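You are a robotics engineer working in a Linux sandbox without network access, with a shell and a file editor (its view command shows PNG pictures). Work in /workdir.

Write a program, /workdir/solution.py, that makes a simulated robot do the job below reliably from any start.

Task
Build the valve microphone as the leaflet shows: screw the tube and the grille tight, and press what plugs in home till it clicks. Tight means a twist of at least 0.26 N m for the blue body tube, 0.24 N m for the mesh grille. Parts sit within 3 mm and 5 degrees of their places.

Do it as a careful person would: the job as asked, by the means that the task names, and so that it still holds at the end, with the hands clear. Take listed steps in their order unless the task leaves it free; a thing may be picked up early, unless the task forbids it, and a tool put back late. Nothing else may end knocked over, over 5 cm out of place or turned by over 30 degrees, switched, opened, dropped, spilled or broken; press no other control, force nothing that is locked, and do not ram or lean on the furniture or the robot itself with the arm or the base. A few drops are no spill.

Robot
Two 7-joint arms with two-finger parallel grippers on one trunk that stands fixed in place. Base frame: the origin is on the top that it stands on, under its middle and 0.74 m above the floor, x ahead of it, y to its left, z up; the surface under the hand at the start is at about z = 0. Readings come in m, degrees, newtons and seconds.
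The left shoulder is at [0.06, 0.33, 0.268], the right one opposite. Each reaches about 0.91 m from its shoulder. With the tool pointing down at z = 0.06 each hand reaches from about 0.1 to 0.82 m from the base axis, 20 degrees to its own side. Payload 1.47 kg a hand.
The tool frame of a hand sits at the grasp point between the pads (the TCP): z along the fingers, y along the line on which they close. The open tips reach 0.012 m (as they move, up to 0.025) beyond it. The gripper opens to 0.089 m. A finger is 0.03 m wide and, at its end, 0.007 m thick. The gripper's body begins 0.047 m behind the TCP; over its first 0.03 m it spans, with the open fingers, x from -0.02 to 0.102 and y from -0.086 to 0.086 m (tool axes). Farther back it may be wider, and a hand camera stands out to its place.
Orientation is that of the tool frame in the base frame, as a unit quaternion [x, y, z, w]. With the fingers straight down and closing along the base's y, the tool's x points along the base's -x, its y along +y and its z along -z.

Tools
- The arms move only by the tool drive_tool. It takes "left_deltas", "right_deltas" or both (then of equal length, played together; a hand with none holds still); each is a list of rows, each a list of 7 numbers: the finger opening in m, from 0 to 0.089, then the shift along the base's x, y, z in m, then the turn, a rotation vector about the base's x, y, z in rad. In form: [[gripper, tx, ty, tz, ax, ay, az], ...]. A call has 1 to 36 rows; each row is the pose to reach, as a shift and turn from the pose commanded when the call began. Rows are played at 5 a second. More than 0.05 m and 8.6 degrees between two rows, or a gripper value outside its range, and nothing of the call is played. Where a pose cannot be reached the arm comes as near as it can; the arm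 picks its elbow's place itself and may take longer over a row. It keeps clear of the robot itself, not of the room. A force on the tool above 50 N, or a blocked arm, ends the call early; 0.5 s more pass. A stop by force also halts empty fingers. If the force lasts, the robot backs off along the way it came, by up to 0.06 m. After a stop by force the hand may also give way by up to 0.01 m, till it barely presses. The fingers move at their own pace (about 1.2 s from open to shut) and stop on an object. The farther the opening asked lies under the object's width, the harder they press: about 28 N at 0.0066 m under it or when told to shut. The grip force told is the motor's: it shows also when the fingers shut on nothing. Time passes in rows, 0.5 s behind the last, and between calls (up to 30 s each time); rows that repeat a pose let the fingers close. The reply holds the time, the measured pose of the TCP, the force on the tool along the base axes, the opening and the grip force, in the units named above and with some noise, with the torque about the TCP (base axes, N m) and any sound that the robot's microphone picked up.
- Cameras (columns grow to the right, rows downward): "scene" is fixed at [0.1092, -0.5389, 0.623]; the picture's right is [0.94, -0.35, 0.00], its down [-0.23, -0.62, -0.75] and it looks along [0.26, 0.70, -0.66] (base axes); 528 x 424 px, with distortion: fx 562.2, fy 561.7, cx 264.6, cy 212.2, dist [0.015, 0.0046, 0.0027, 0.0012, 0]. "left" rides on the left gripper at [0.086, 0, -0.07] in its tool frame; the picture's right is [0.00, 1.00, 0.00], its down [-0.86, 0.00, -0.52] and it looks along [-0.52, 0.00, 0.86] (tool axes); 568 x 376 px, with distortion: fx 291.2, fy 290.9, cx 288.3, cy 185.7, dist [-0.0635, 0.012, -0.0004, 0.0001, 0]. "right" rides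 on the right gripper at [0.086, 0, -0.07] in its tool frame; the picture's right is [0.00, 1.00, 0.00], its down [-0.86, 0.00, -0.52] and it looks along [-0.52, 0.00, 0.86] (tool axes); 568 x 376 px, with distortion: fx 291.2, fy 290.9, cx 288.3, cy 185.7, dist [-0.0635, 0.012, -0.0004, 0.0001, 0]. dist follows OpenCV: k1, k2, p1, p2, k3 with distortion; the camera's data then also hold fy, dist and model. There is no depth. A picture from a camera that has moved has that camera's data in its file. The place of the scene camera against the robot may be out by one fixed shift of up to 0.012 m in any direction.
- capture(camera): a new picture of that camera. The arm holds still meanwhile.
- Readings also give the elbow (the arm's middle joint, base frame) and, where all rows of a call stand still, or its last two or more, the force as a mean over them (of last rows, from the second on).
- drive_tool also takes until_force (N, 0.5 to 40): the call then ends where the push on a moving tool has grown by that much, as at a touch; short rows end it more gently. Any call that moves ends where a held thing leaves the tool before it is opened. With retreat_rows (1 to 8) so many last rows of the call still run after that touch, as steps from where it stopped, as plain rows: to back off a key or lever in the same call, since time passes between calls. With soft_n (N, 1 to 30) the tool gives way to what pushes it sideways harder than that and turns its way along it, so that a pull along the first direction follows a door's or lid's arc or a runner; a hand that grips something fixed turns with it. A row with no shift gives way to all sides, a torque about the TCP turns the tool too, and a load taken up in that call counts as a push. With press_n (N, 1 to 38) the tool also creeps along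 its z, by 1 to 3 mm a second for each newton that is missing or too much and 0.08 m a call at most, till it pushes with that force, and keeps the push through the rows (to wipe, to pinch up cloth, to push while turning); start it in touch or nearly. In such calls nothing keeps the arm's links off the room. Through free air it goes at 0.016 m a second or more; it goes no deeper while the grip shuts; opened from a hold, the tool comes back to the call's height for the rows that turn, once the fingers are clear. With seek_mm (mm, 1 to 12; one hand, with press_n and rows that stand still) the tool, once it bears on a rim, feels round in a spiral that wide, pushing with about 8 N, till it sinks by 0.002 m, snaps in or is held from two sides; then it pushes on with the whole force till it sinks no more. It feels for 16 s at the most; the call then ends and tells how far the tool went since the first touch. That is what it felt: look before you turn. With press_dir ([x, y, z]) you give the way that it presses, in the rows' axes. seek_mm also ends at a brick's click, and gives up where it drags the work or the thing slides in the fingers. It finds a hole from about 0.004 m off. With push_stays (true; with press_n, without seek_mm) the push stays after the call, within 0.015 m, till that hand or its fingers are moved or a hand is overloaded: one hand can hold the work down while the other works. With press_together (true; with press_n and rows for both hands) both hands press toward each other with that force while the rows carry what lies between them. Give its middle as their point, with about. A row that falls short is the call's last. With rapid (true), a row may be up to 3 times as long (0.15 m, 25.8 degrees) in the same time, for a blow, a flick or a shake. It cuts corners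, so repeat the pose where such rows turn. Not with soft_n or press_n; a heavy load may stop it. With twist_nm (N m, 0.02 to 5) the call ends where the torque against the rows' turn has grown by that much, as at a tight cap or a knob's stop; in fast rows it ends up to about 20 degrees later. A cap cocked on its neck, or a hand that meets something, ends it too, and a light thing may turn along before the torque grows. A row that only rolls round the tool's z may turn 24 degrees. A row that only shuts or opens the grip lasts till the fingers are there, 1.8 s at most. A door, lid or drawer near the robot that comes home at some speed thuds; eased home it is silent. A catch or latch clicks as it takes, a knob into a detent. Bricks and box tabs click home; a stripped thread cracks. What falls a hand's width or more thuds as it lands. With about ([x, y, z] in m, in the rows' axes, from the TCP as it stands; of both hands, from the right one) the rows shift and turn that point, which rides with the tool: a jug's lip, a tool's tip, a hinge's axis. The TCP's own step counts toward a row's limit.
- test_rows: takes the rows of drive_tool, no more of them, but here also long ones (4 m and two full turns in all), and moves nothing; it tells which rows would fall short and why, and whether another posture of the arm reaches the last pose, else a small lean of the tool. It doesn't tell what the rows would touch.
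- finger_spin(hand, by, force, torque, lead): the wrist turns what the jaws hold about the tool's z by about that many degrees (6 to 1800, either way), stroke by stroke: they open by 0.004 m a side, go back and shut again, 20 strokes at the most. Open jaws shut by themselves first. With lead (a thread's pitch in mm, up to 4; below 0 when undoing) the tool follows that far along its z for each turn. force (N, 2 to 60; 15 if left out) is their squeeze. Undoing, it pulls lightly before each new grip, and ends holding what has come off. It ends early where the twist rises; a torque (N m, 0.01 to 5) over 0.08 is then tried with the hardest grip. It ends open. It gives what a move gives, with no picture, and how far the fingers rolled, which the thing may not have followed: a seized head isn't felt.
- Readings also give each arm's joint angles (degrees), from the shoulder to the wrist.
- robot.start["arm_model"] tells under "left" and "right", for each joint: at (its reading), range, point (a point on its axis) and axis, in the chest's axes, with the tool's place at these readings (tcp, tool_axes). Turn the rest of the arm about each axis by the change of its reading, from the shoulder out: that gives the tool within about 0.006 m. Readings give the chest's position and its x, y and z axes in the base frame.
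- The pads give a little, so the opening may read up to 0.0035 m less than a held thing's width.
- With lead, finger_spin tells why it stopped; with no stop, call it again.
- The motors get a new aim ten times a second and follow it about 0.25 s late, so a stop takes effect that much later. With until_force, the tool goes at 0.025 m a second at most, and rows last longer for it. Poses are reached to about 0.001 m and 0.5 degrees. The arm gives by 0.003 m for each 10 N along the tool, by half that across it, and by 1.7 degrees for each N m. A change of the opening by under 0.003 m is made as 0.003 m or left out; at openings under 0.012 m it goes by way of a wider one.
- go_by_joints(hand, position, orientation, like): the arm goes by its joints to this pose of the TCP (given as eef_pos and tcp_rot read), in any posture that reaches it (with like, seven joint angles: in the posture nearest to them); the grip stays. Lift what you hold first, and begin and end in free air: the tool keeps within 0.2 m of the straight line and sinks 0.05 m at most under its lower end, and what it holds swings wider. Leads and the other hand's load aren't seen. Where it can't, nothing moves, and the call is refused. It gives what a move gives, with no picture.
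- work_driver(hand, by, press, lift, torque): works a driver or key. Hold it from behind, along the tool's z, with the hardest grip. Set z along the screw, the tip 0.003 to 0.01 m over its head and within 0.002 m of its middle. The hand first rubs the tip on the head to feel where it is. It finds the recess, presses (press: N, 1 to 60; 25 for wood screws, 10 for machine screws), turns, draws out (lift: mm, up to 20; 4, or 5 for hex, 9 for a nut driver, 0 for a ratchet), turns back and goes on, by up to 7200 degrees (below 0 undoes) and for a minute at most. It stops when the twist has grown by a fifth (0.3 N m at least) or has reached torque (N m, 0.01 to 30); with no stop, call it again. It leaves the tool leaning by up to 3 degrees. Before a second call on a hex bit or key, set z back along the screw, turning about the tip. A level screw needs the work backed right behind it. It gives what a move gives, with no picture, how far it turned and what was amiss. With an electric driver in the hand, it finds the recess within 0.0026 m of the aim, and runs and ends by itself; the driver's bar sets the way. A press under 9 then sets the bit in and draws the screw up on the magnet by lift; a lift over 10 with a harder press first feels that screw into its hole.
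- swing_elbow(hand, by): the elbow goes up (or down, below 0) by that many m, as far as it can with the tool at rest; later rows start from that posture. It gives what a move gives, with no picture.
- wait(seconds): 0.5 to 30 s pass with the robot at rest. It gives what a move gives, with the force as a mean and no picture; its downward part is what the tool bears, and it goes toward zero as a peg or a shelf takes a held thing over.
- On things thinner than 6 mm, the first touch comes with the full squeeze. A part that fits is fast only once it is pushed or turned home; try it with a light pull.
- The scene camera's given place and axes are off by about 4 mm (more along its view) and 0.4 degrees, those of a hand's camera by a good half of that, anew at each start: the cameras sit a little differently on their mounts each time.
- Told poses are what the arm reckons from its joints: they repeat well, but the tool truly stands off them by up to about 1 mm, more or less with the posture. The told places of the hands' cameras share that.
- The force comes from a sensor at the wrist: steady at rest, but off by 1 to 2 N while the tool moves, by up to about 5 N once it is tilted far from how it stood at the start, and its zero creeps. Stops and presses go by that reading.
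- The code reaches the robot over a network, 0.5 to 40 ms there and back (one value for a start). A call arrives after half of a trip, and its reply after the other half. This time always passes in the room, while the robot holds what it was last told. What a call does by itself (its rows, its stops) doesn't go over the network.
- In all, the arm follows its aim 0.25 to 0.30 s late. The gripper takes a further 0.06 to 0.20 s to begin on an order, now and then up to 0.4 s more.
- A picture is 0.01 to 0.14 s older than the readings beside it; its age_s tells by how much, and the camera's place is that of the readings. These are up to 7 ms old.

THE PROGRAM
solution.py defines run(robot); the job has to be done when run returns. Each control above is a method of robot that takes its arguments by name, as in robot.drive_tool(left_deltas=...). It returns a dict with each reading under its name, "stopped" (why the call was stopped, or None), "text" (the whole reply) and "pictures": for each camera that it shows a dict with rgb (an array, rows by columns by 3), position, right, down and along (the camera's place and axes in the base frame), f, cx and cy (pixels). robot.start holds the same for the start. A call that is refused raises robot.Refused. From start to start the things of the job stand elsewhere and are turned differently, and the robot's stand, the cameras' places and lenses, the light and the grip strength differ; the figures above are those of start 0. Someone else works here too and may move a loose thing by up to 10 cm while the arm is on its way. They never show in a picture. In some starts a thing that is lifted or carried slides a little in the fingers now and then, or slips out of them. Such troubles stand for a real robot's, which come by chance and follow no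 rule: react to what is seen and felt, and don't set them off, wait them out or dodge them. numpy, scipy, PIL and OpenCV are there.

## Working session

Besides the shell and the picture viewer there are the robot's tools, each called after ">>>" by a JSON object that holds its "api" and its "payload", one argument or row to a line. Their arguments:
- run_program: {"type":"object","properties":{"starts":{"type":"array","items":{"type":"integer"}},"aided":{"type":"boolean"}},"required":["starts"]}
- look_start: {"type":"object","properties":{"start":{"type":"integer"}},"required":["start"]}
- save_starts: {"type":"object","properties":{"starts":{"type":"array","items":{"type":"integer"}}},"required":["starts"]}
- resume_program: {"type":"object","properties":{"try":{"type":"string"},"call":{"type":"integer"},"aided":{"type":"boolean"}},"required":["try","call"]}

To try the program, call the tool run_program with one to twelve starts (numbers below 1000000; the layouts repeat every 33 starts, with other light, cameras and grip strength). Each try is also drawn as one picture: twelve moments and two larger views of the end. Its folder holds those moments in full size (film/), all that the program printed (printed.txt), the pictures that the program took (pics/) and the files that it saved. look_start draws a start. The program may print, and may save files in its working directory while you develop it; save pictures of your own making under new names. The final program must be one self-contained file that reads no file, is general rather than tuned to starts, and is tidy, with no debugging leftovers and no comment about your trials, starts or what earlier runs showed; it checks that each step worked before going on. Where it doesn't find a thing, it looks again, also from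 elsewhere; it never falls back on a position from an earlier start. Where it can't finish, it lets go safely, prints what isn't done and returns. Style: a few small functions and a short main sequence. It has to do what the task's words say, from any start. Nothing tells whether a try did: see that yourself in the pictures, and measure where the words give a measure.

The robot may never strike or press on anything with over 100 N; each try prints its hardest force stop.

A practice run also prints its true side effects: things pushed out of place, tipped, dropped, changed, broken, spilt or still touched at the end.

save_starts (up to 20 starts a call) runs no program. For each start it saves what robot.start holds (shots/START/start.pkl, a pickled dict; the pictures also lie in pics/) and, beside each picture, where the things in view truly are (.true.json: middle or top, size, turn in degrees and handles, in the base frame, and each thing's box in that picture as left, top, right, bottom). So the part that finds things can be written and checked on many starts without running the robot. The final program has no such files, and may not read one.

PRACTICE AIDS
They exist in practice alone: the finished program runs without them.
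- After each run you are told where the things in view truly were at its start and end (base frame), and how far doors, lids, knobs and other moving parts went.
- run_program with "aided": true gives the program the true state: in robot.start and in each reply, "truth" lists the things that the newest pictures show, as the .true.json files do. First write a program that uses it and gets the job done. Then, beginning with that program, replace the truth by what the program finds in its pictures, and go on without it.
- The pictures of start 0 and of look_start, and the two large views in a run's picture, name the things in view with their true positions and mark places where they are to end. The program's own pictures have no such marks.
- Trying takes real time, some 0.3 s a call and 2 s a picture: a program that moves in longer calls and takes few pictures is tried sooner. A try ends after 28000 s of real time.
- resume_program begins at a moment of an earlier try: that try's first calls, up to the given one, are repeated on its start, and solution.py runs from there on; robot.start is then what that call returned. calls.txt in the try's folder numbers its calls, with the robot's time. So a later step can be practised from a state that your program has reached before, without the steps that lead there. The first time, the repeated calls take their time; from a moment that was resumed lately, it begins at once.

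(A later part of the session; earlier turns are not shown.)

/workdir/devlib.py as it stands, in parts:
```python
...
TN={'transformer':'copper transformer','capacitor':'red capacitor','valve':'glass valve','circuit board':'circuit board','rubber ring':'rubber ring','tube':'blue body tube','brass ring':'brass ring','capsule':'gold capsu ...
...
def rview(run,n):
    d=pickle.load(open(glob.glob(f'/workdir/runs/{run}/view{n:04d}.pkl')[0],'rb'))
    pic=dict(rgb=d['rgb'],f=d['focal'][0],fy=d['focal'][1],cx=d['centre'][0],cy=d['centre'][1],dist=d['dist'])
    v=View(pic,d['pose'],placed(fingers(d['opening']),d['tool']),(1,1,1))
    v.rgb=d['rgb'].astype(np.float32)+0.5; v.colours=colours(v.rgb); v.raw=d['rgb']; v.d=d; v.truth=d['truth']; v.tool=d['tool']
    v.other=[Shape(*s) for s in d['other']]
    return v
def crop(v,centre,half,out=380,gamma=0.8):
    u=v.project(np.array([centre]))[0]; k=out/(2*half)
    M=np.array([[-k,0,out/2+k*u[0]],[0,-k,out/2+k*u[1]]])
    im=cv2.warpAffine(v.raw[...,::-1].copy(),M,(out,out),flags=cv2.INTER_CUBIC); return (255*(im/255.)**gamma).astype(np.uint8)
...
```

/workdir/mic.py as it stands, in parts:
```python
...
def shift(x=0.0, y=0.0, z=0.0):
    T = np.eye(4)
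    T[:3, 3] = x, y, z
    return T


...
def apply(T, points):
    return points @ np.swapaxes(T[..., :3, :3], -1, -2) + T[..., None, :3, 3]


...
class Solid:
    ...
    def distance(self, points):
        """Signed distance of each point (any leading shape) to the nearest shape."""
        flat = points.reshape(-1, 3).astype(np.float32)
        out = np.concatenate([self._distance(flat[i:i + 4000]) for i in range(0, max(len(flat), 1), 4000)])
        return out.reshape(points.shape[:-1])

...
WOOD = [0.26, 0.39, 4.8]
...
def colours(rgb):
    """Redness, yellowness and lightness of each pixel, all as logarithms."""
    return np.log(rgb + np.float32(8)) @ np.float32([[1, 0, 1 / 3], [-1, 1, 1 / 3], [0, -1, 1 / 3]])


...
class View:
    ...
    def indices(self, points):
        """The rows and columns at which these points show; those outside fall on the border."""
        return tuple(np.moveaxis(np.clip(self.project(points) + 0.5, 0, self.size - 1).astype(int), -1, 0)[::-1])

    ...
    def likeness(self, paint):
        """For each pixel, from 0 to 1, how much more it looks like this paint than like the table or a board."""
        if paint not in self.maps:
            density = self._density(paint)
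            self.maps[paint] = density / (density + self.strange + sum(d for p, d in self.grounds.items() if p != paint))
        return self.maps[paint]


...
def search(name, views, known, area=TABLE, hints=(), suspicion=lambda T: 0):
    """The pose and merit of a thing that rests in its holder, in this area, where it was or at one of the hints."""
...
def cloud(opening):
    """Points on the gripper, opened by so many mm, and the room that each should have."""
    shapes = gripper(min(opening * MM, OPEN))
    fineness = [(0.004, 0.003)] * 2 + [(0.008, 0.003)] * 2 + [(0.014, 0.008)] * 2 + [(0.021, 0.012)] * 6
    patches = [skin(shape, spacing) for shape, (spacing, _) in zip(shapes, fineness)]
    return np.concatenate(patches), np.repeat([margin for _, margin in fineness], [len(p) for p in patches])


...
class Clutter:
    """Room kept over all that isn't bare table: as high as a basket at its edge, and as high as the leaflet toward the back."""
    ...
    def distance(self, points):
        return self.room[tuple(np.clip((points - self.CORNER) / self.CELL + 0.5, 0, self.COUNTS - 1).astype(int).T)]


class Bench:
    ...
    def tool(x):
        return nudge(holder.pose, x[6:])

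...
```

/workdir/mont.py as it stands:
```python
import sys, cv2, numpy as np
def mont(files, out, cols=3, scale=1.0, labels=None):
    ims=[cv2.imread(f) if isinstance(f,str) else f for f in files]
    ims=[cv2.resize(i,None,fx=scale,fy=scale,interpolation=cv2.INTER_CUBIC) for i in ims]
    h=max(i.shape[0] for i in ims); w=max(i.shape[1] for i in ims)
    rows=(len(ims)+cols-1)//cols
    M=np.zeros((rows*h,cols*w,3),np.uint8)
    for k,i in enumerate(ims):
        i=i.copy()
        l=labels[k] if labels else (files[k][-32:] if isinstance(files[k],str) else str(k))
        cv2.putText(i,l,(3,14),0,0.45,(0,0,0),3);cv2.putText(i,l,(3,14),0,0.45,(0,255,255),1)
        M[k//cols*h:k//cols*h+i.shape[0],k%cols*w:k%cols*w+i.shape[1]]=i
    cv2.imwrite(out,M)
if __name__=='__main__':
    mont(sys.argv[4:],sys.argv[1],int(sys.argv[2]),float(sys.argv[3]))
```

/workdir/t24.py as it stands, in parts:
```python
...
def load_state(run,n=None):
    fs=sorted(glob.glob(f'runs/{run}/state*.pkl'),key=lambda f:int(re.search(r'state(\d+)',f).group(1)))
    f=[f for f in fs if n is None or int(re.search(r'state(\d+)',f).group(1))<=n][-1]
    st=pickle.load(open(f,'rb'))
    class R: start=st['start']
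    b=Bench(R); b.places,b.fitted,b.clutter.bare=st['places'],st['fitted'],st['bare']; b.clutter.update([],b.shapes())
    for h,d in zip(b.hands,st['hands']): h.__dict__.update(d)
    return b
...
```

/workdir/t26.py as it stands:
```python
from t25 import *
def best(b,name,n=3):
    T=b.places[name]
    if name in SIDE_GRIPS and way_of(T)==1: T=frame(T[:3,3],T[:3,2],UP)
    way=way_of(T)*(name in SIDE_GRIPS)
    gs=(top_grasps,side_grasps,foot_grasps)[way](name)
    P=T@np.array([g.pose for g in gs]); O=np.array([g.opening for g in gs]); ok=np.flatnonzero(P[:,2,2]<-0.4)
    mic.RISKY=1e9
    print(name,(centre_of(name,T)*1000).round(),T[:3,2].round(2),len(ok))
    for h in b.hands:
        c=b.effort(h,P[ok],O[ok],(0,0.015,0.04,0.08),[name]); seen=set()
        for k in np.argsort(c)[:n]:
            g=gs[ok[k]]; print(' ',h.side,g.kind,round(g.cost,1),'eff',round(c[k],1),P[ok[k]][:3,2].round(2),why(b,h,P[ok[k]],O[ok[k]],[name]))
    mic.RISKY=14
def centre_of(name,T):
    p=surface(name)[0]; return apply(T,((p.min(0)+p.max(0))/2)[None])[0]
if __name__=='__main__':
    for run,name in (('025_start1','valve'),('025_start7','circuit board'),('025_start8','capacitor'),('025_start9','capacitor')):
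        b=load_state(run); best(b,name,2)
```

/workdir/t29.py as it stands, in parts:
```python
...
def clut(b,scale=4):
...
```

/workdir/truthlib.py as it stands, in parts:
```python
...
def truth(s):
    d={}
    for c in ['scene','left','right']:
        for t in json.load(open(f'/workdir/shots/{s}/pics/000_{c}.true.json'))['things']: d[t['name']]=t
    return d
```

View /workdir/v/a.png

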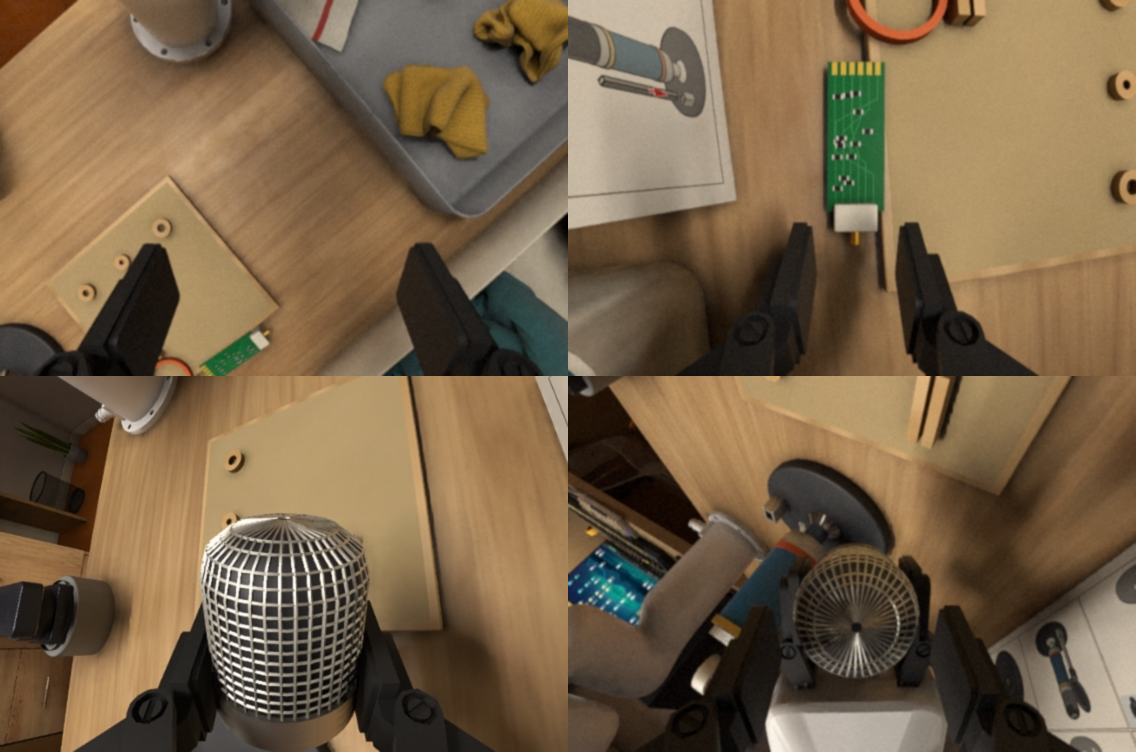

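```bash
cd /workdir && export OMP_NUM_THREADS=1 OPENBLAS_NUM_THREADS=1; cat t29.py | head -30; cat t37.py; cat t38.py; python - <<'EOF'
import json,glob
for f in glob.glob('shots/21/**/*scene*.true.json',recursive=True):
    d=json.load(open(f))
    for t in (d if isinstance(d,list) else d.get('things',d)):
        print({k:t[k] for k in t if k in('name','centre','size','yaw','top')})
EOF
```

```text
from t26 import *
def clut(b,scale=4):
    d=1-2.0*b.clutter.free; im=np.full(d.shape+(3,),255,np.uint8); im[d>0]=(120,120,255)
    im=cv2.resize(im,None,fx=scale,fy=scale,interpolation=cv2.INTER_NEAREST)
    for n,T in b.poses().items():
        for p in apply(T,surface(n)[0][::7]):
            i,j=((p[:2]-Clutter.CORNER[:2])/0.01+0.5)*scale
            if n.endswith('board') and n!='circuit board': im[int(i),int(j)]=(170,220,220)
            else: im[int(i),int(j)]=(0,90,0)
    return im[::-1,::-1]
if __name__=='__main__':
    ims=[clut(load_state(r,n)) for r,n in (('025_start7',None),('025_start7',200),('025_start5',None),('025_start9',None))]
    cv2.imwrite('v/a.png',np.vstack([np.hstack(ims[:2]),np.hstack(ims[2:])]))
"""offline take_stock on the first six views of runs"""
from t26 import *
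def stock_views(run):
    b=load_state(run,10**9); V=[]
    for n in sorted(int(f[-8:-4]) for f in glob.glob(f'runs/{run}/view*.pkl'))[:6]:
        d=pickle.load(open(f'runs/{run}/view{n:04d}.pkl','rb'))
        h=b.hands[d['side']=='right']
        pic=dict(rgb=np.uint8((d['rgb']*d['cast']).clip(0,255)),f=d['focal'][0],fy=d['focal'][1],cx=d['centre'][0],cy=d['centre'][1],dist=d['dist'])
        v=View(pic,d['tool']@CAMERA@h.mount,placed(fingers(d['opening']),d['tool']),d['cast']); v.rgb=np.float32(d['rgb']); v.colours=colours(v.rgb)
        v.grounds={p:v._density(p) for p in v.grounds}; v.strange=0.01+0.1*v._density('steel'); v.raw=d['rgb']; V.append(v); truth=d['truth']
    return V,truth
if __name__=='__main__':
  for run in sorted(sum([glob.glob(f'runs/{a}*') for a in sys.argv[1:]],[])):
    run=run.split('/')[1]; V,truth=stock_views(run); known={}; out=[]; t0=time.time()
    for name in SHAPES:
        T,m=search(name,V,known)
        if name=='base': T=turn_base(T,V,SHAPES['base'])
        t=truth.get(TN[name]); e=norm((centre_of(name,T)-t['centre'])[:2 if name in FLAT else 3])*1000 if t else np.nan
        H=holder(name,known)
        if H is not None:
            hm=settle(name,H,[v.without(tall(shapes_of(known,[name]))) for v in V],known)[1]; there=t and norm(centre_of(name,H)-t['centre'])<0.008
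            if (hm<0.55 if there else hm>0.2): out.append(f'[{name} holder {hm:.2f} {"there" if there else "empty"}]')
        known[name]=T
        if not e<4 or m<0.38: out.append(f'{name} m={m:.2f} err={e:.0f}')
    pickle.dump(known,open(f'runs/{run}/known.pkl','wb'))
    print(run,f'{time.time()-t0:.0f}s','; '.join(out),flush=True)
"""grasp feasibility of each part in order"""
from t26 import *
def bench_of(run):
    b=load_state(run,10**9); b.fitted={}; b.places=pickle.load(open(f'runs/{run}/known.pkl','rb'))
    b.clutter.update([],b.shapes())
    for h in b.hands: h.load=None; h.joints=PARKED.copy(); h.pose=h.arm.chain(PARKED[None])[0][0]; h.mishaps=[]
    return b
def upto(b,name):
    for n in SEATS:
        if n==name: return b
        del b.places[n]; b.fitted[n]=seat_of(n)
if __name__=='__main__':
  for run in sorted(sum([glob.glob(f'runs/{a}*') for a in sys.argv[1:]],[])):
    run=run.split('/')[1]; b=bench_of(run); out=[]; t0=time.time(); said=[]
    mic.note=lambda *a: said.append(a)
    for name in SEATS:
        fitting={h:fitting_costs(b,h,name) for h in b.hands}
        try:
            h,g=choose_grasp(b,name,b.hands,fitting); c=min(x[1] for x in said[-1][2:])
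            if c>7: out.append(f'{name} {c:.1f} (own {g.cost:.1f}, fit {[round(float(min(f.values())),1) for f in fitting.values()]}) {g.kind} {g.width*1000:.0f}')
        except Trouble as e: out.append(f'{name} NONE')
        del b.places[name]; b.fitted[name]=seat_of(name)
    print(run,f'{time.time()-t0:.0f}s','; '.join(out),flush=True)
{'name': 'microphone base', 'centre': [0.275, -0.139, 0.042], 'size': [0.15, 0.15, 0.084], 'yaw': -93.0}
{'name': 'rubber ring', 'centre': [0.398, 0.029, 0.013], 'size': [0.055, 0.055, 0.007], 'yaw': -156.0}
{'name': 'brass ring', 'centre': [0.422, -0.169, 0.004], 'size': [0.056, 0.056, 0.007], 'yaw': 61.0}
{'name': 'copper transformer', 'centre': [0.365, 0.179, 0.016], 'size': [0.014, 0.014, 0.029], 'yaw': -46.0}
{'name': 'red capacitor', 'centre': [0.335, 0.025, 0.014], 'size': [0.011, 0.011, 0.043], 'yaw': -33.0}
{'name': 'glass valve', 'centre': [0.248, 0.208, 0.008], 'size': [0.016, 0.016, 0.056], 'yaw': 110.0}
{'name': 'circuit board', 'centre': [0.424, 0.113, 0.008], 'size': [0.03, 0.012, 0.096], 'yaw': 174.0}
{'name': 'blue body tube', 'centre': [0.343, -0.304, 0.035], 'size': [0.052, 0.052, 0.096], 'yaw': 111.0}
{'name': 'gold capsule', 'centre': [0.305, -0.569, 0.006], 'size': [0.032, 0.012, 0.041], 'yaw': -119.0}
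{'name': 'mesh grille', 'centre': [0.301, -0.418, 0.036], 'size': [0.054, 0.054, 0.066], 'yaw': 110.0}
{'name': 'metal post', 'centre': [0.37, -0.397, 0.072], 'size': [0.014, 0.008, 0.125], 'yaw': -90.0}
{'name': 'pop screen', 'centre': [0.37, -0.48, 0.062], 'size': [0.082, 0.015, 0.105], 'yaw': -90.0}
{'name': 'microphone leaflet', 'centre': [0.594, -0.072, 0.133], 'size': [0.42, 0.193, 0.265], 'yaw': -87.0}
{'name': 'beige parts board', 'centre': [0.31, 0.085, 0.011], 'size': [0.21, 0.21, 0.021], 'yaw': -90.0}
{'name': 'purple parts board', 'centre': [0.31, -0.405, 0.017], 'size': [0.25, 0.21, 0.033], 'yaw': -90.0}
{'name': 'teal t-shirt', 'centre': [0.614, 0.332, 0.048]}
```

```bash
cd /workdir && export OMP_NUM_THREADS=1 OPENBLAS_NUM_THREADS=1; cat > t43.py <<'EOF'
from t29 import *
b=load_state('033_start21',450)
a=clut(b,5)
P=shift(0.4377,0.1629,0.0546)
v=rview('033_start21',560); T=v.tool.copy(); T[:3,3]=P[:3,3]; print(T[:3,:3].round(2))
pts=apply(T,cloud(34)[0])
for p in pts[pts[:,2]<0.13]:
    i,j=((p[:2]-Clutter.CORNER[:2])/0.01+0.5)*5; a[a.shape[0]-1-int(i),a.shape[1]-1-int(j)]=(255,0,0)
print(b.clutter.distance(pts).min(), pts[b.clutter.distance(pts).argmin()])
s=cv2.imread(glob.glob('shots/21/pics/*scene.png')[0]); l=rview('033_start21',sorted(int(f[-8:-4]) for f in glob.glob('runs/033_start21/view*.pkl'))[4]).raw[...,::-1]
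W=np.zeros((424+400,1100,3),np.uint8); W[:400,:900]=a; W[400:,:528]=s; W[400:776,530:530+568]=l
cv2.imwrite('v/a.png',W)
EOF
python t43.py
```

```text
[[ 0.02 -0.98 -0.18]
 [-0.87  0.07 -0.49]
 [ 0.5   0.17 -0.85]]
-0.005 [0.51 0.19 0.08]
```

View /workdir/v/a.png

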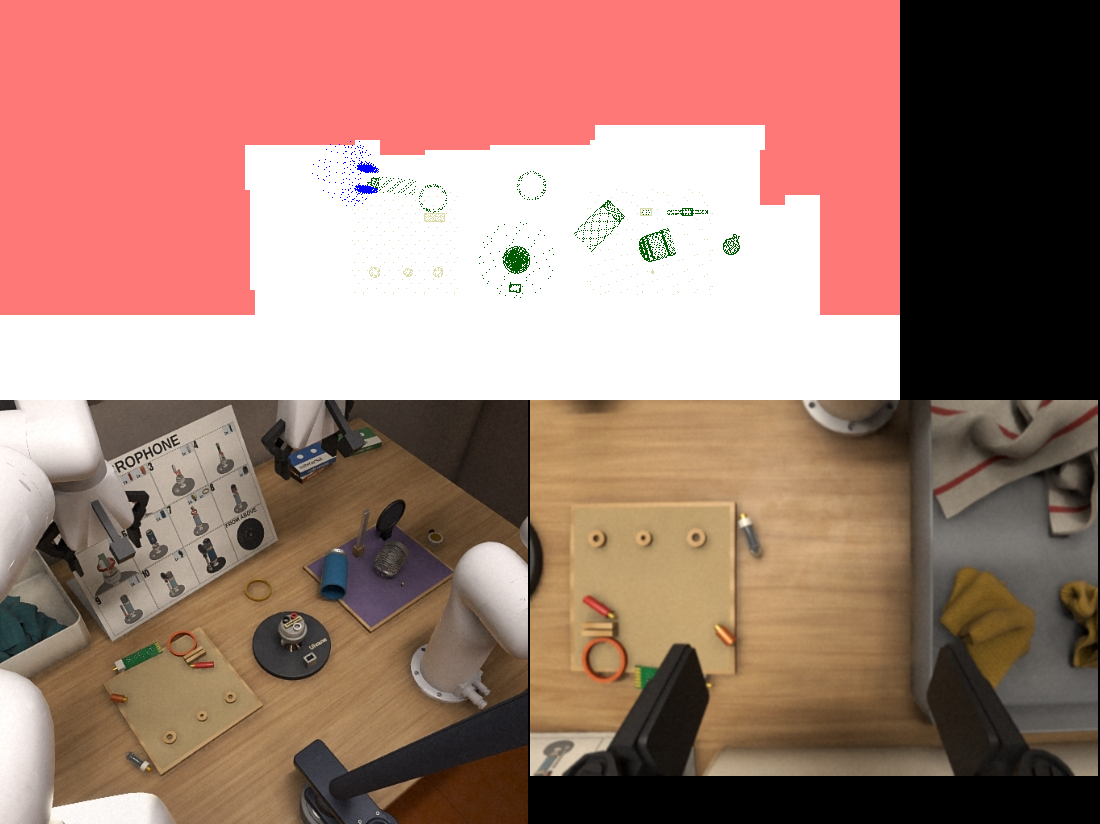

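```bash
cd /workdir && cat > tidy.sh <<'EOF'
#!/bin/bash
grep -vE "capture|wait sec|^route|^fitting|CHECKP" | sed -E 's/np.float64//g; s/ +/ /g; s/ M=\[[^]]*\]//; s/ t=[0-9.]+//; s/drive_tool //; s/_deltas//; s/\[ /[/g; s/\. / /g; s/\.\]/]/g; s/hand=//; s/go_by_joints/GO/; s/until_force/uf/; s/the force on the tool changed.*/FORCE/' | cut -c1-${1:-170}
EOF
chmod +x tidy.sh; sed -n '1528,1534p;1596,1620p' runs/033_start21/log.txt | ./tidy.sh | grep -v "GO"; echo ...; sed -n '1728,$p' runs/033_start21/log.txt | ./tidy.sh | grep -v " GO \|^found\|^seen\|^choices" | head -42
```

```text
 #1102 right=3x[63.5 0 0 0 0 0 0 ] -> p=[368.6 -33.9 108.8] F=[1.91 -5.21 -2.89] w=64.7 g=2.2 
 #1103 right=8x[63.5 21.19 -42.47 36.71 0 0 0 ] uf=8 -> p=[372 -41.9 115.5] F=[0.8 -6.2 0.7] w=64.4 g=2.2 stopped in row 3 (right hand): FORCE
TROUBLE the right hand met something on its way
 #1104 right=3x[76.4 0 0 0 0 0 0 ] -> p=[371.8 -40.5 114.6] F=[1.34 -4.06 0.63] w=76.4 g=0.1 
 #1105 right=13x[76.4 21.47 -42.28 36.76 0 0 0 ] uf=8 -> p=[393.6 -82.6 151.2] F=[1.7 -3.5 0.8] w=76.4 g=0.0 
TROUBLE the robot refused the right arm's way
put down grille 0.24 [0.42 -0.08 0.06] 0.08
 #1157 left=3x[0 0.07 -0.07 10 0 0 0 ] uf=8 -> p=[275.5 -139.7 279.4] F=[-0.2 -0.4 -1.8] w=51.5 g=27.9 
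 #1161 left=36x[0 0 0 -105.44 0 0 0 ] uf=3 -> p=[419.7 -80.8 60.7] F=[-0.4 -0.9 -0.4] w=51.5 g=27.7 stopped in row 19 (left hand): FORCE
MOVED mesh grille [418 -78 41] -> [410 -59 33] by #1162
...
 #1242 right=7x[66 -45.59 -14.81 -18.63 -0.83 -3.73 -22.9 ] uf=8 -> p=[410 -57.5 150.3] F=[1.1 -0.7 0.2] w=65.9 g=0.0 
 #1245 right=7x[66 0.6 -1.58 -56.67 0.85 0.43 -0.37] uf=8 -> p=[410.4 -59.8 94.1] F=[0.8 -0.6 0.5] w=65.9 g=0.0 
 #1248 right=3x[66 1.45 0.32 -12.78 0.35 1.28 -0.09] uf=8 -> p=[411.6 -59.5 80.9] F=[1.1 -0.6 0.5] w=65.9 g=0.0 
 #1249 right=11x[66 -0.14 0.2 -19.37 -0.11 0.29 -0.08] uf=3.5 -> p=[412 -59.2 61.7] F=[1.1 -0.6 0.5] w=65.9 g=0.1 
 #1250 right=3x[0 0 0 0 0 0 0] -> p=[412 -59.1 61.9] F=[0.94 -0.59 0.75] w=53.0 g=26.8 
 #1251 right=8x[0 0.95 -0.17 29.98 0 0 0 ] uf=15 -> p=[412.6 -59.2 92.1] F=[0.9 -0.7 -0.5] w=53.0 g=27.0 
in hand grille 0.52 c=[411.8 -59.3 52.9] tilt=177.5 c=[411 -59.1 53.7] tilt=178.6 0.15 TRUE [410 -59 63] tilt=0 yaw=129.0
hand over grille 0.99 (53, 0) 4.26 [0.38 0.03 0.22]
 #1254 right=3x[0 0.32 -0.06 9.99 0 0 0 ] uf=8 -> p=[413.7 -59 101.3] F=[0.9 -0.8 -0.6] w=53.0 g=26.4 
 #1260 left=3x[65 0 0 0 0 0 0] -> p=[334.4 722.4 330.6] F=[-0.25 -0.65 -0.67] w=64.7 g=0.1 
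in hand grille 0.52 c=[380.6 68.2 220.5] tilt=90.3 c=[380.3 68.8 220.5] tilt=89.7 0.19 TRUE [381 59 221] tilt=88 yaw=2.0
 #1269 left=7x[65 -0.11 -54.11 0.19 0.07 0.18 -0.1 ] uf=8 -> p=[380.2 104.8 220.4] F=[-0.5 0.7 0.2] w=64.7 g=0.1 
sight load [0.52 0.33 0.46 0.36 0.45] [-0.17 0.06 0.13] [-0.11 -0.19 0 ] [0.13 0.09 0.06]
 #1272 left=3x[65 0.38 -10.29 -0.7 -0.45 -0.25 0.05] uf=8 -> p=[380.7 94.5 220.3] F=[-0.9 0.9 0.3] w=64.7 g=0.2 
 #1273 left=9x[65 -0.08 -14.79 -0.35 -0.23 0.11 -0.02] uf=3.5 -> p=[380.9 80.5 219.5] F=[-0.4 0.7 0.3] w=64.7 g=0.0 
 #1274 left=3x[0 0 0 0 0 0 0] -> p=[380.7 80.7 219.5] F=[-0.75 1.13 0.51] w=53.0 g=27.0 
 #1275 right=3x[65 0 0 0 0 0 0] -> p=[380.9 29.9 220.9] F=[1.05 -4.82 0.98] w=65.1 g=0.1 
 #1276 right=8x[65 0.1 -60 0.35 0 0 0 ] uf=8 -> p=[380.8 -29.7 221.2] F=[0.9 -4.4 0.8] w=65.1 g=0.1 
in hand grille 0.52 c=[380.9 71.3 219.7] tilt=95.8 c=[380.5 68.7 220 ] tilt=90.5 0.03 TRUE [381 59 221] tilt=88 yaw=2.0
seat grille [0 0 0]
 #1289 left=2x[0 -0.79 0.4 -9.43 -0.05 0.13 -0.1 ] uf=8 -> p=[276.3 -139.8 263 ] F=[-0.3 -0.6 -1.5] w=52.6 g=26.4 
base there grille 0.50
vantage right 7.03 [-0.06 -0.15 0.08]
in hand grille 0.44 c=[274.1 -138.3 256.7] tilt=0.2 c=[275.7 -139.4 253.7] tilt=0.5 -0.02 TRUE [274 -138 243] tilt=176 yaw=5.0
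relate grille [0.42 0.56 0.52 0.57] [-0.1 -0.04 0.15] [0.23 1.03 0.02] [-2.1 -0.29 -1.36] [0.15 -0.29 -0.33] [-0.68 -0.89 -0.77] c=[274.2 -138.4 256.6] tilt=0.9 TRUE [274
 #1297 left=2x[0 0.35 -0.55 -4.86 -0.36 -0.83 -0.04] -> p=[276.6 -140.4 260 ] F=[-0.2 0.9 2.2] w=52.6 g=26.0 
 #1298 left=7x[0 0.05 0.05 -50.86 0.07 -0.25 0.07] uf=4 -> p=[276.7 -140.5 260 ] F=[-0.6 0 -0.4] w=52.3 g=26.3 stopped in row 2 (left hand): FORCE
TROUBLE the left hand met something on its way
 #1299 left=2x[0 0.72 -0.57 9.96 0 0 0 ] uf=8 -> p=[277.1 -140.9 270.4] F=[-0.2 -0.5 -1.4] w=52.3 g=25.7 
 #1306 right=3x[89 0 0 0 0 0 0] -> p=[310.8 -240.4 224.4] F=[0.89 -3.51 0.75] w=88.9 g=0.1 
seat grille [0 0 0]
 #1353 left=3x[0 0.96 0.33 -10.06 0.1 -0.09 0.2 ] uf=8 -> p=[275.5 -141.7 260 ] F=[0.3 -0.3 -0.3] w=52.3 g=25.4 
base there grille 0.48
vantage right 6.10 [0.09 -0.05 0.09]
in hand grille 0.43 c=[276.2 -139.6 254.4] tilt=0.8 c=[276.2 -139.4 253.5] tilt=0.4 0.15 TRUE [276 -140 239] tilt=176 yaw=-70.0
relate grille [0.45 0.51 0.42 0.54] [0.04 -0.01 -0.25] [0 -0.1 0 ] [-1.28 1.33 -2.07] [-0.3 0.08 0.73] [0.04 -0.2 -0.31] c=[276.2 -139.6 254.6] tilt=0.8 TRUE [276 -140 23
 #1360 left=2x[0 -2.06 0.62 -3.57 1.08 -0.41 -0.12] -> p=[274.4 -142.1 259.8] F=[1.5 -0.9 4.6] w=52.3 g=26.2 
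 #1361 left=7x[0 -1.06 1.02 -52.47 0.6 0.5 -0.18] uf=4 -> p=[273.9 -141.8 259.8] F=[0.3 -0.8 0.3] w=52.3 g=26.0 stopped in row 2 (left hand): FORCE
TROUBLE the left hand met something on its way
```

```bash
cd /workdir && export OMP_NUM_THREADS=1 OPENBLAS_NUM_THREADS=1; cat > t44.py <<'EOF'
from devlib import *
import sys
def views_with(run,name,lo=0,hi=10**9):
    out=[]
    for f in sorted(glob.glob(f'runs/{run}/view*.pkl')):
        n=int(f[-8:-4])
        if not lo<=n<=hi: continue
        d=pickle.load(open(f,'rb')); t=d['truth'].get(TN[name])
        if t:
            p=apply(inv(d['pose']),np.array([t['centre']]))[0]
            if p[2]>0.03 and abs(p[0]/p[2])<0.85 and abs(p[1]/p[2])<0.55: out.append((n,p[2],t,d['load']))
    return out
def tiles(items,name,out=220,cols=6,size=0.05,fn=None):
    ims=[]
    for run,n in items:
        v=rview(run,n); t=v.truth[TN[name]]; c=np.array(t['centre']); z=apply(inv(v.pose),c[None])[0,2]
        if fn: v.raw=fn(v)
        im=crop(v,c,size*291/z,out); cv2.putText(im,f'{run[9:]}:{n} {z*1000:.0f} t{t["tilt"]}',(2,12),0,0.45,(0,0,255),1); ims.append(im)
    ims+=[ims[0]*0]*(-len(ims)%cols)
    return np.vstack([np.hstack(ims[k:k+cols]) for k in range(0,len(ims),cols)])
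ITEMS=None
if __name__=='__main__':
    items=[]
    for run,lo,hi,k in (('033_start14',0,60,1),('033_start14',1040,1230,5),('033_start20',0,60,2),('033_start21',1162,1300,8),('033_start3',0,60,1),('033_start3',800,1100,7)):
        L=views_with(run,'grille',lo,hi); items+=[(run,L[int(i)][0]) for i in np.linspace(0,len(L)-1,min(k,len(L)))]
    pickle.dump(items,open('items.pkl','wb'))
    cv2.imwrite('v/a.png',tiles(items,'grille'))
EOF
python t44.py
```

```text
(no output)
```

View /workdir/v/a.png

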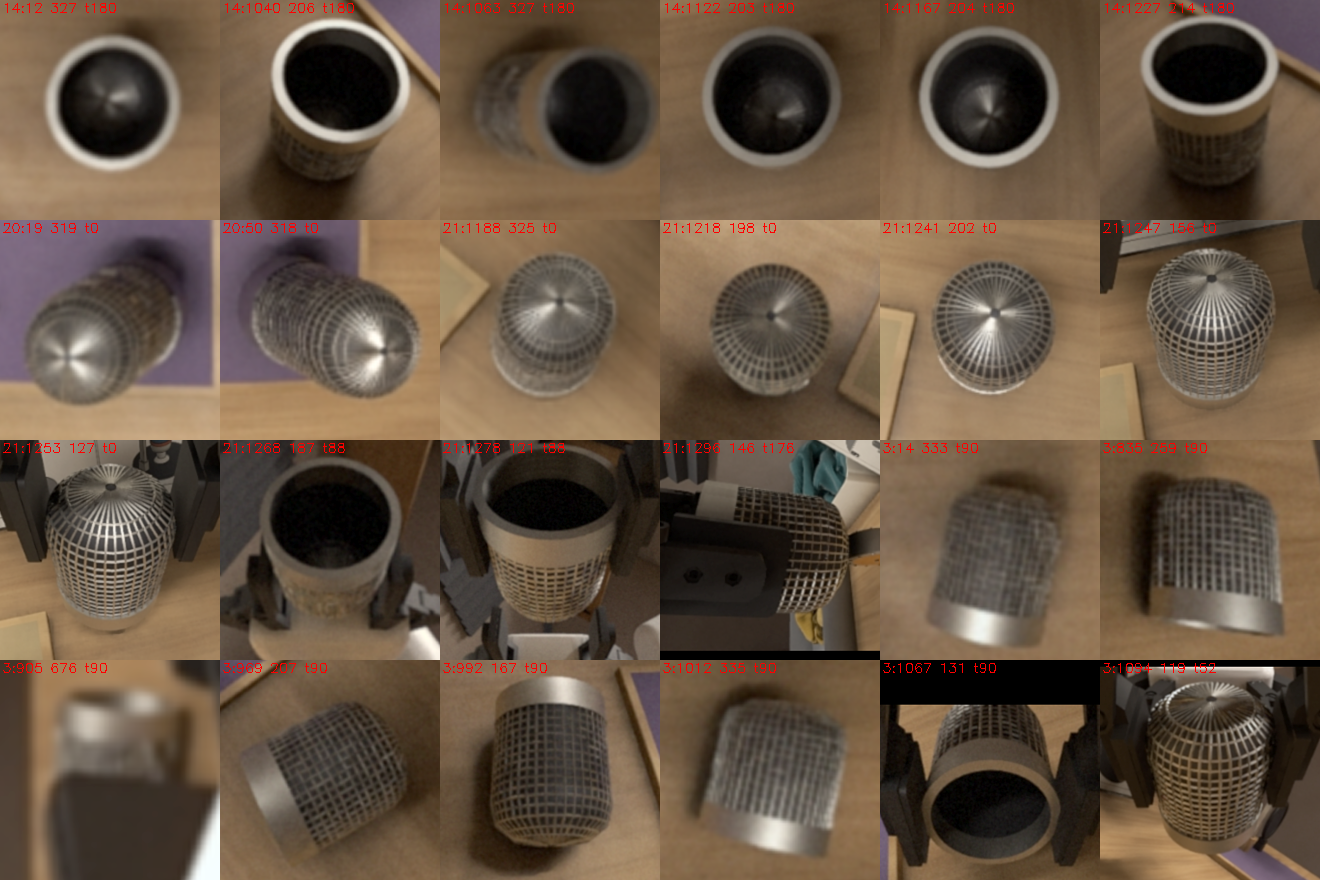

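```bash
cd /workdir && export OMP_NUM_THREADS=1 OPENBLAS_NUM_THREADS=1; cat > t45.py <<'EOF'
from t44 import *
def weave(v):
    g=np.log(v.rgb.mean(2)+40)
    e=np.sqrt(cv2.cornerMinEigenVal(g,5).clip(0))
    e=cv2.medianBlur(e,5)
    return e
def fn(v):
    e=weave(v); print(np.round(np.percentile(e,[25,50])*1000,1),end=' ')
    c=v.indices(np.array([v.truth[TN['grille']]['centre']])); print(round(float(e[c][0])*1000),end=' | ')
    like=e**3/(e**3+0.014**3)
    return np.uint8(np.dstack([like,v.likeness('mesh'),like])*255)
items=pickle.load(open('items.pkl','rb'))
cv2.imwrite('v/a.png',tiles(items,'grille',fn=fn))
EOF
python t45.py
```

```text
[6.1 8.2] 132 | [5.9 7.7] 26 | [5.7 7.5] 54 | [6.7 8.8] 37 | [6.7 8.3] 161 | [6.3 7.9] 10 | [6.3 8.8] 36 | [5.9 7.8] 77 | [4.7 6.5] 27 | [ 7.7 10. ] 21 | [3.7 6. ] 58 | [4.2 6.3] 217 | [4.2 6.2] 173 | [10.7 14.7] 33 | [10.1 14.3] 9 | [5.6 8.2] 10 | [10.8 14.3] 46 | [10.7 13.4] 131 | [3.4 4.8] 43 | [10.9 13.6] 67 | [10.5 13.3] 79 | [ 9.7 12.4] 73 | [10.9 13.4] 24 | [4.  5.5] 108 | 
```

View /workdir/v/a.png

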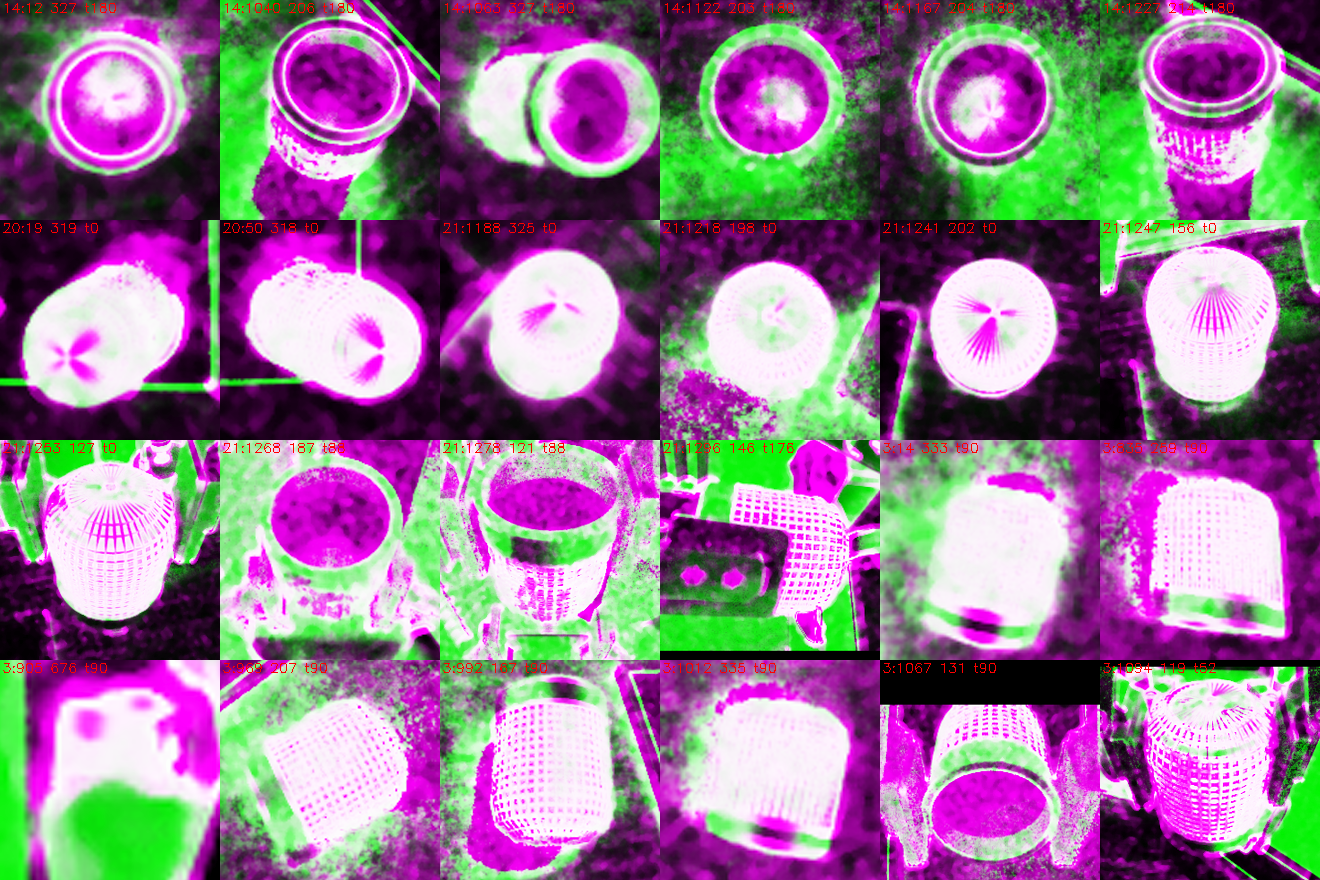

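```bash
cd /workdir && export OMP_NUM_THREADS=1 OPENBLAS_NUM_THREADS=1; cat > t46.py <<'EOF'
from t44 import *
ims=[]
for run,n in (('033_start14',12),('033_start14',1040),('033_start14',1122),('033_start3',992),('033_start21',1218),('033_start12',1222)):
    n=min((int(f[-8:-4]) for f in glob.glob(f'runs/{run}/view*.pkl')),key=lambda k:abs(k-n))
    v=rview(run,n); c=cv2.blur(v.colours,(9,9))
    m=(np.abs(c-WOOD)<[0.16,0.24,1.0]).all(2); print(run,n,m.mean().round(2),np.percentile(c[m],[10,50,90],axis=0).T.round(2).tolist(), v.colours[m].std(0), (v.colours-c)[m].std(0))
    a=v.raw[...,::-1]; d=np.uint8(np.clip(128+np.dstack([0*c[...,0],(c[...,1]-0.39)*600,(c[...,0]-0.26)*600]),0,255))
    ims.append(cv2.resize(np.hstack([a,d]),None,fx=0.6,fy=0.6))
cv2.imwrite('v/a.png',np.vstack([np.hstack(ims[k:k+2]) for k in range(0,6,2)]))
EOF
python t46.py
```

```text
033_start14 12 0.56 [[0.21, 0.26, 0.29], [0.2, 0.36, 0.41], [3.91, 4.56, 5.0]] [0.04 0.08 0.36] [0.01 0.03 0.06]
033_start14 1040 0.67 [[0.23, 0.26, 0.28], [0.3, 0.36, 0.41], [4.1, 4.5, 4.88]] [0.03 0.06 0.3 ] [0.02 0.03 0.07]
033_start14 1122 0.43 [[0.22, 0.28, 0.3], [0.28, 0.4, 0.44], [3.96, 4.37, 4.63]] [0.04 0.07 0.26] [0.02 0.03 0.07]
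033_start3 992 0.59 [[0.22, 0.26, 0.3], [0.28, 0.36, 0.43], [4.09, 4.45, 4.77]] [0.04 0.07 0.27] [0.02 0.03 0.08]
033_start21 1218 0.7 [[0.17, 0.24, 0.28], [0.29, 0.36, 0.4], [4.2, 4.79, 4.93]] [0.04 0.05 0.3 ] [0.02 0.02 0.07]
033_start12 1222 0.58 [[0.16, 0.25, 0.3], [0.19, 0.4, 0.44], [4.48, 4.95, 5.31]] [0.05 0.09 0.36] [0.01 0.02 0.05]
```

View /workdir/v/a.png

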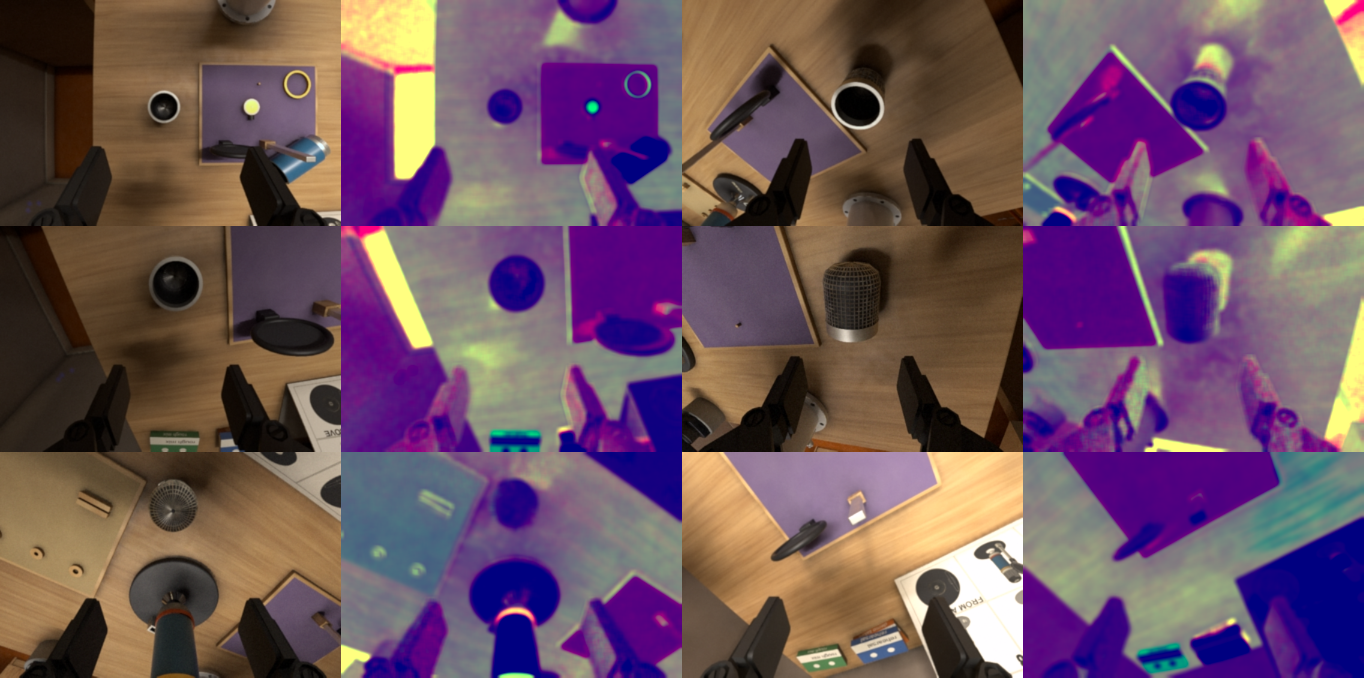

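```bash
cd /workdir && grep -H "^MOVED" runs/03[123]*/log.txt runs/029*/log.txt runs/030*/log.txt | sed -E 's/runs.//; s/.log.txt:MOVED//; s/ +/ /g; s/\. / /g' | cut -c1-120 | head -40; grep -c "left the tool" runs/033*/log.txt
```

```text
031_start11 yellow sock [353 491 21.] -> [354 642 26.] by #34
031_start11 yellow sock [354 642 26.] -> [353 491 21.] by #35
031_start11 yellow sock [353 491 21.] -> [354 642 26.] by #35
031_start11 yellow sock [354 642 26.] -> [353 491 21.] by #36
031_start11 yellow sock [353 491 21.] -> [354 642 26.] by #36
031_start11 yellow sock [354 642 26.] -> [353 491 21.] by #37
031_start11 yellow sock [353 491 21.] -> [354 642 26.] by #37
031_start11 yellow sock [354 642 26.] -> [353 491 21.] by #38
031_start13 yellow sock [353 590 21.] -> [354 742 26.] by #5
031_start13 yellow sock [354 742 26.] -> [353 590 21.] by #5
031_start13 yellow sock [353 590 21.] -> [354 742 26.] by #6
031_start13 yellow sock [354 742 26.] -> [353 590 21.] by #6
031_start13 yellow sock [353 590 21.] -> [354 742 26.] by #7
031_start13 yellow sock [354 742 26.] -> [353 590 21.] by #7
031_start13 yellow sock [353 590 21.] -> [354 742 26.] by #8
031_start13 yellow sock [354 742 26.] -> [353 590 21.] by #8
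031_start13 yellow sock [353 590 21.] -> [354 742 26.] by #9
031_start13 yellow sock [354 742 26.] -> [353 590 21.] by #9
031_start13 yellow sock [353 590 21.] -> [354 742 26.] by #10
031_start13 yellow sock [354 742 26.] -> [353 590 21.] by #10
031_start13 yellow sock [353 590 21.] -> [354 742 26.] by #11
031_start13 yellow sock [354 742 26.] -> [353 590 21.] by #11
031_start13 yellow sock [353 590 21.] -> [354 742 26.] by #12
031_start13 yellow sock [354 742 26.] -> [353 590 21.] by #12
031_start13 yellow sock [353 590 21.] -> [354 742 26.] by #13
031_start13 yellow sock [354 742 26.] -> [353 590 21.] by #13
031_start13 yellow sock [353 590 21.] -> [354 742 26.] by #14
031_start13 yellow sock [354 742 26.] -> [353 590 21.] by #14
031_start13 yellow sock [353 590 21.] -> [354 742 26.] by #15
031_start13 yellow sock [354 742 26.] -> [353 590 21.] by #15
031_start13 yellow sock [353 590 21.] -> [354 742 26.] by #16
031_start13 yellow sock [354 742 26.] -> [353 590 21.] by #16
031_start13 yellow sock [353 590 21.] -> [354 742 26.] by #17
031_start13 yellow sock [354 742 26.] -> [353 590 21.] by #17
031_start13 yellow sock [353 590 21.] -> [354 742 26.] by #18
031_start13 yellow sock [354 742 26.] -> [353 590 21.] by #18
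031_start13 yellow sock [353 590 21.] -> [354 742 26.] by #19
031_start13 yellow sock [354 742 26.] -> [353 590 21.] by #19
031_start13 yellow sock [353 590 21.] -> [354 742 26.] by #20
031_start13 yellow sock [354 742 26.] -> [353 590 21.] by #20
runs/033_start1/log.txt:0
runs/033_start12/log.txt:0
runs/033_start14/log.txt:0
runs/033_start18/log.txt:0
runs/033_start19/log.txt:0
runs/033_start20/log.txt:0
runs/033_start21/log.txt:1
runs/033_start3/log.txt:0
runs/033_start9/log.txt:1
```

```bash
cd /workdir && grep -H "^MOVED" runs/0[23]*/log.txt | grep -v "sock\|cassette\|stack" | sed -E 's/runs.//; s/.log.txt:MOVED//; s/ +/ /g; s/\. / /g' | cut -c1-110 | head -24; grep -B12 "left the tool" runs/033_start9/log.txt | ./tidy.sh | tail -8
```

```text
020_start3 rubber ring [328 198 13.] -> [324 201 26.] by #87
020_start3 rubber ring [324 201 26.] -> [328 197 13.] by #88
022_start3 rubber ring [326 201 12.] -> [326 202 17.] by #156
022_start3 rubber ring [326 202 17.] -> [326 202 47.] by #159
022_start3 rubber ring [326 202 47.] -> [326 202 19.] by #163
022_start3 rubber ring [326 202 19.] -> [325 202 13.] by #164
023_start3 rubber ring [327 200 13.] -> [327 199 43.] by #94
023_start3 rubber ring [327 199 43.] -> [327 200 15.] by #98
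023_start3 rubber ring [327 199 13.] -> [326 199 43.] by #110
023_start3 rubber ring [326 199 43.] -> [327 199 15.] by #114
023_start3 rubber ring [326 199 13.] -> [326 199 43.] by #127
023_start3 rubber ring [326 199 43.] -> [326 200 15.] by #131
025_start5 grey basket [175 722 35.] -> [201 653 35.] by #39
025_start5 stage towel [ 60 705 27.] -> [ 86 634 27.] by #39
025_start5 rubber ring [262 -1 136.] -> [263 1 74.] by #551
025_start5 mesh grille [ 220 -412 30.] -> [ 234 -416 30.] by #579
025_start5 mesh grille [ 234 -416 30.] -> [ 406 -482 27.] by #580
025_start5 mesh grille [ 406 -482 27.] -> [ 434 -494 27.] by #581
025_start5 rubber ring [263 1 74.] -> [262 -1 66.] by #595
025_start7 grey basket [225 672 35.] -> [227 664 35.] by #38
025_start7 stage towel [110 655 27.] -> [112 647 27.] by #38
025_start7 glass valve [321 397 28.] -> [320 376 8.] by #403
025_start9 grey basket [225 672 35.] -> [228 664 35.] by #36
025_start9 stage towel [110 655 27.] -> [112 647 27.] by #36
in hand brass ring 0.67 c=[239 -205.5 42.3] tilt=0.7 c=[239 -205.6 42.4] tilt=0.3 0.70 TRUE [239 -206 42] tilt=0 yaw=-89.0
seat brass ring [0 0 0]
 #723 GO left -> p=[362.4 -133.6 156.2] F=[-0.3 0.3 -1.4] w=54.7 g=28.2 q=[60 25 6 97 -26 68 -118] dq=2 
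 #724 GO left -> p=[481.5 -20.7 303.9] F=[0.3 0.7 -1.1] w=54.7 g=27.3 q=[54 19 6 90 -48 89 -119] dq=1 
 #725 GO left -> p=[358.3 39.9 271.8] F=[0.4 0.1 -0.6] w=54.7 g=27.7 q=[58 14 5 99 -31 104 -62] dq=1 
 #726 GO left -> p=[230.3 100.8 275.6] F=[0.9 0.5 -1.2] w=54.7 g=27.3 q=[62 8 4 108 -15 119 -4] dq=2 
 #727 GO left -> p=[328.6 62.9 238.2] F=[-0.2 0.2 -1.4] w=54.7 g=27.1 q=[53 2 -4 112 -7 90 53] dq=5 
 #728 GO left -> p=[455.9 63.6 270.7] F=[0.3 0.2 -0.4] w=19.2 g=1.3 q=[43 -4 -10 115 2 64 104] dq=10 heard: thud | stopped (left hand): the held thing left the tool; the 
```

```bash
cd /workdir && cat > t47.py <<'EOF'
import json,glob,pickle,numpy as np,re
for run in sorted(glob.glob('runs/0[23]*')):
    s=run.split('start')[1]; T0={}
    for f in glob.glob(f'shots/{s}/**/*.true.json',recursive=True):
        d=json.load(open(f))
        for t in (d if isinstance(d,list) else d.get('things',d)): T0[t['name']]=t
    fs=sorted(glob.glob(run+'/view*.pkl'))
    if len(fs)<6: continue
    T=pickle.load(open(fs[5],'rb'))['truth']
    for n,t in T.items():
        if n in T0 and not re.search('sock|cassette|stack|towel|shirt',n):
            e=np.linalg.norm(np.subtract(t['centre'],T0[n]['centre']))
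            if e>0.008: print(run,n,T0[n]['centre'],t['centre'])
EOF
python t47.py
```

```text
runs/028_start1 copper transformer [0.297, 0.257, 0.016] [0.355, 0.073, 0.092]
runs/028_start1 red capacitor [0.405, 0.218, 0.014] [0.371, 0.073, 0.102]
```

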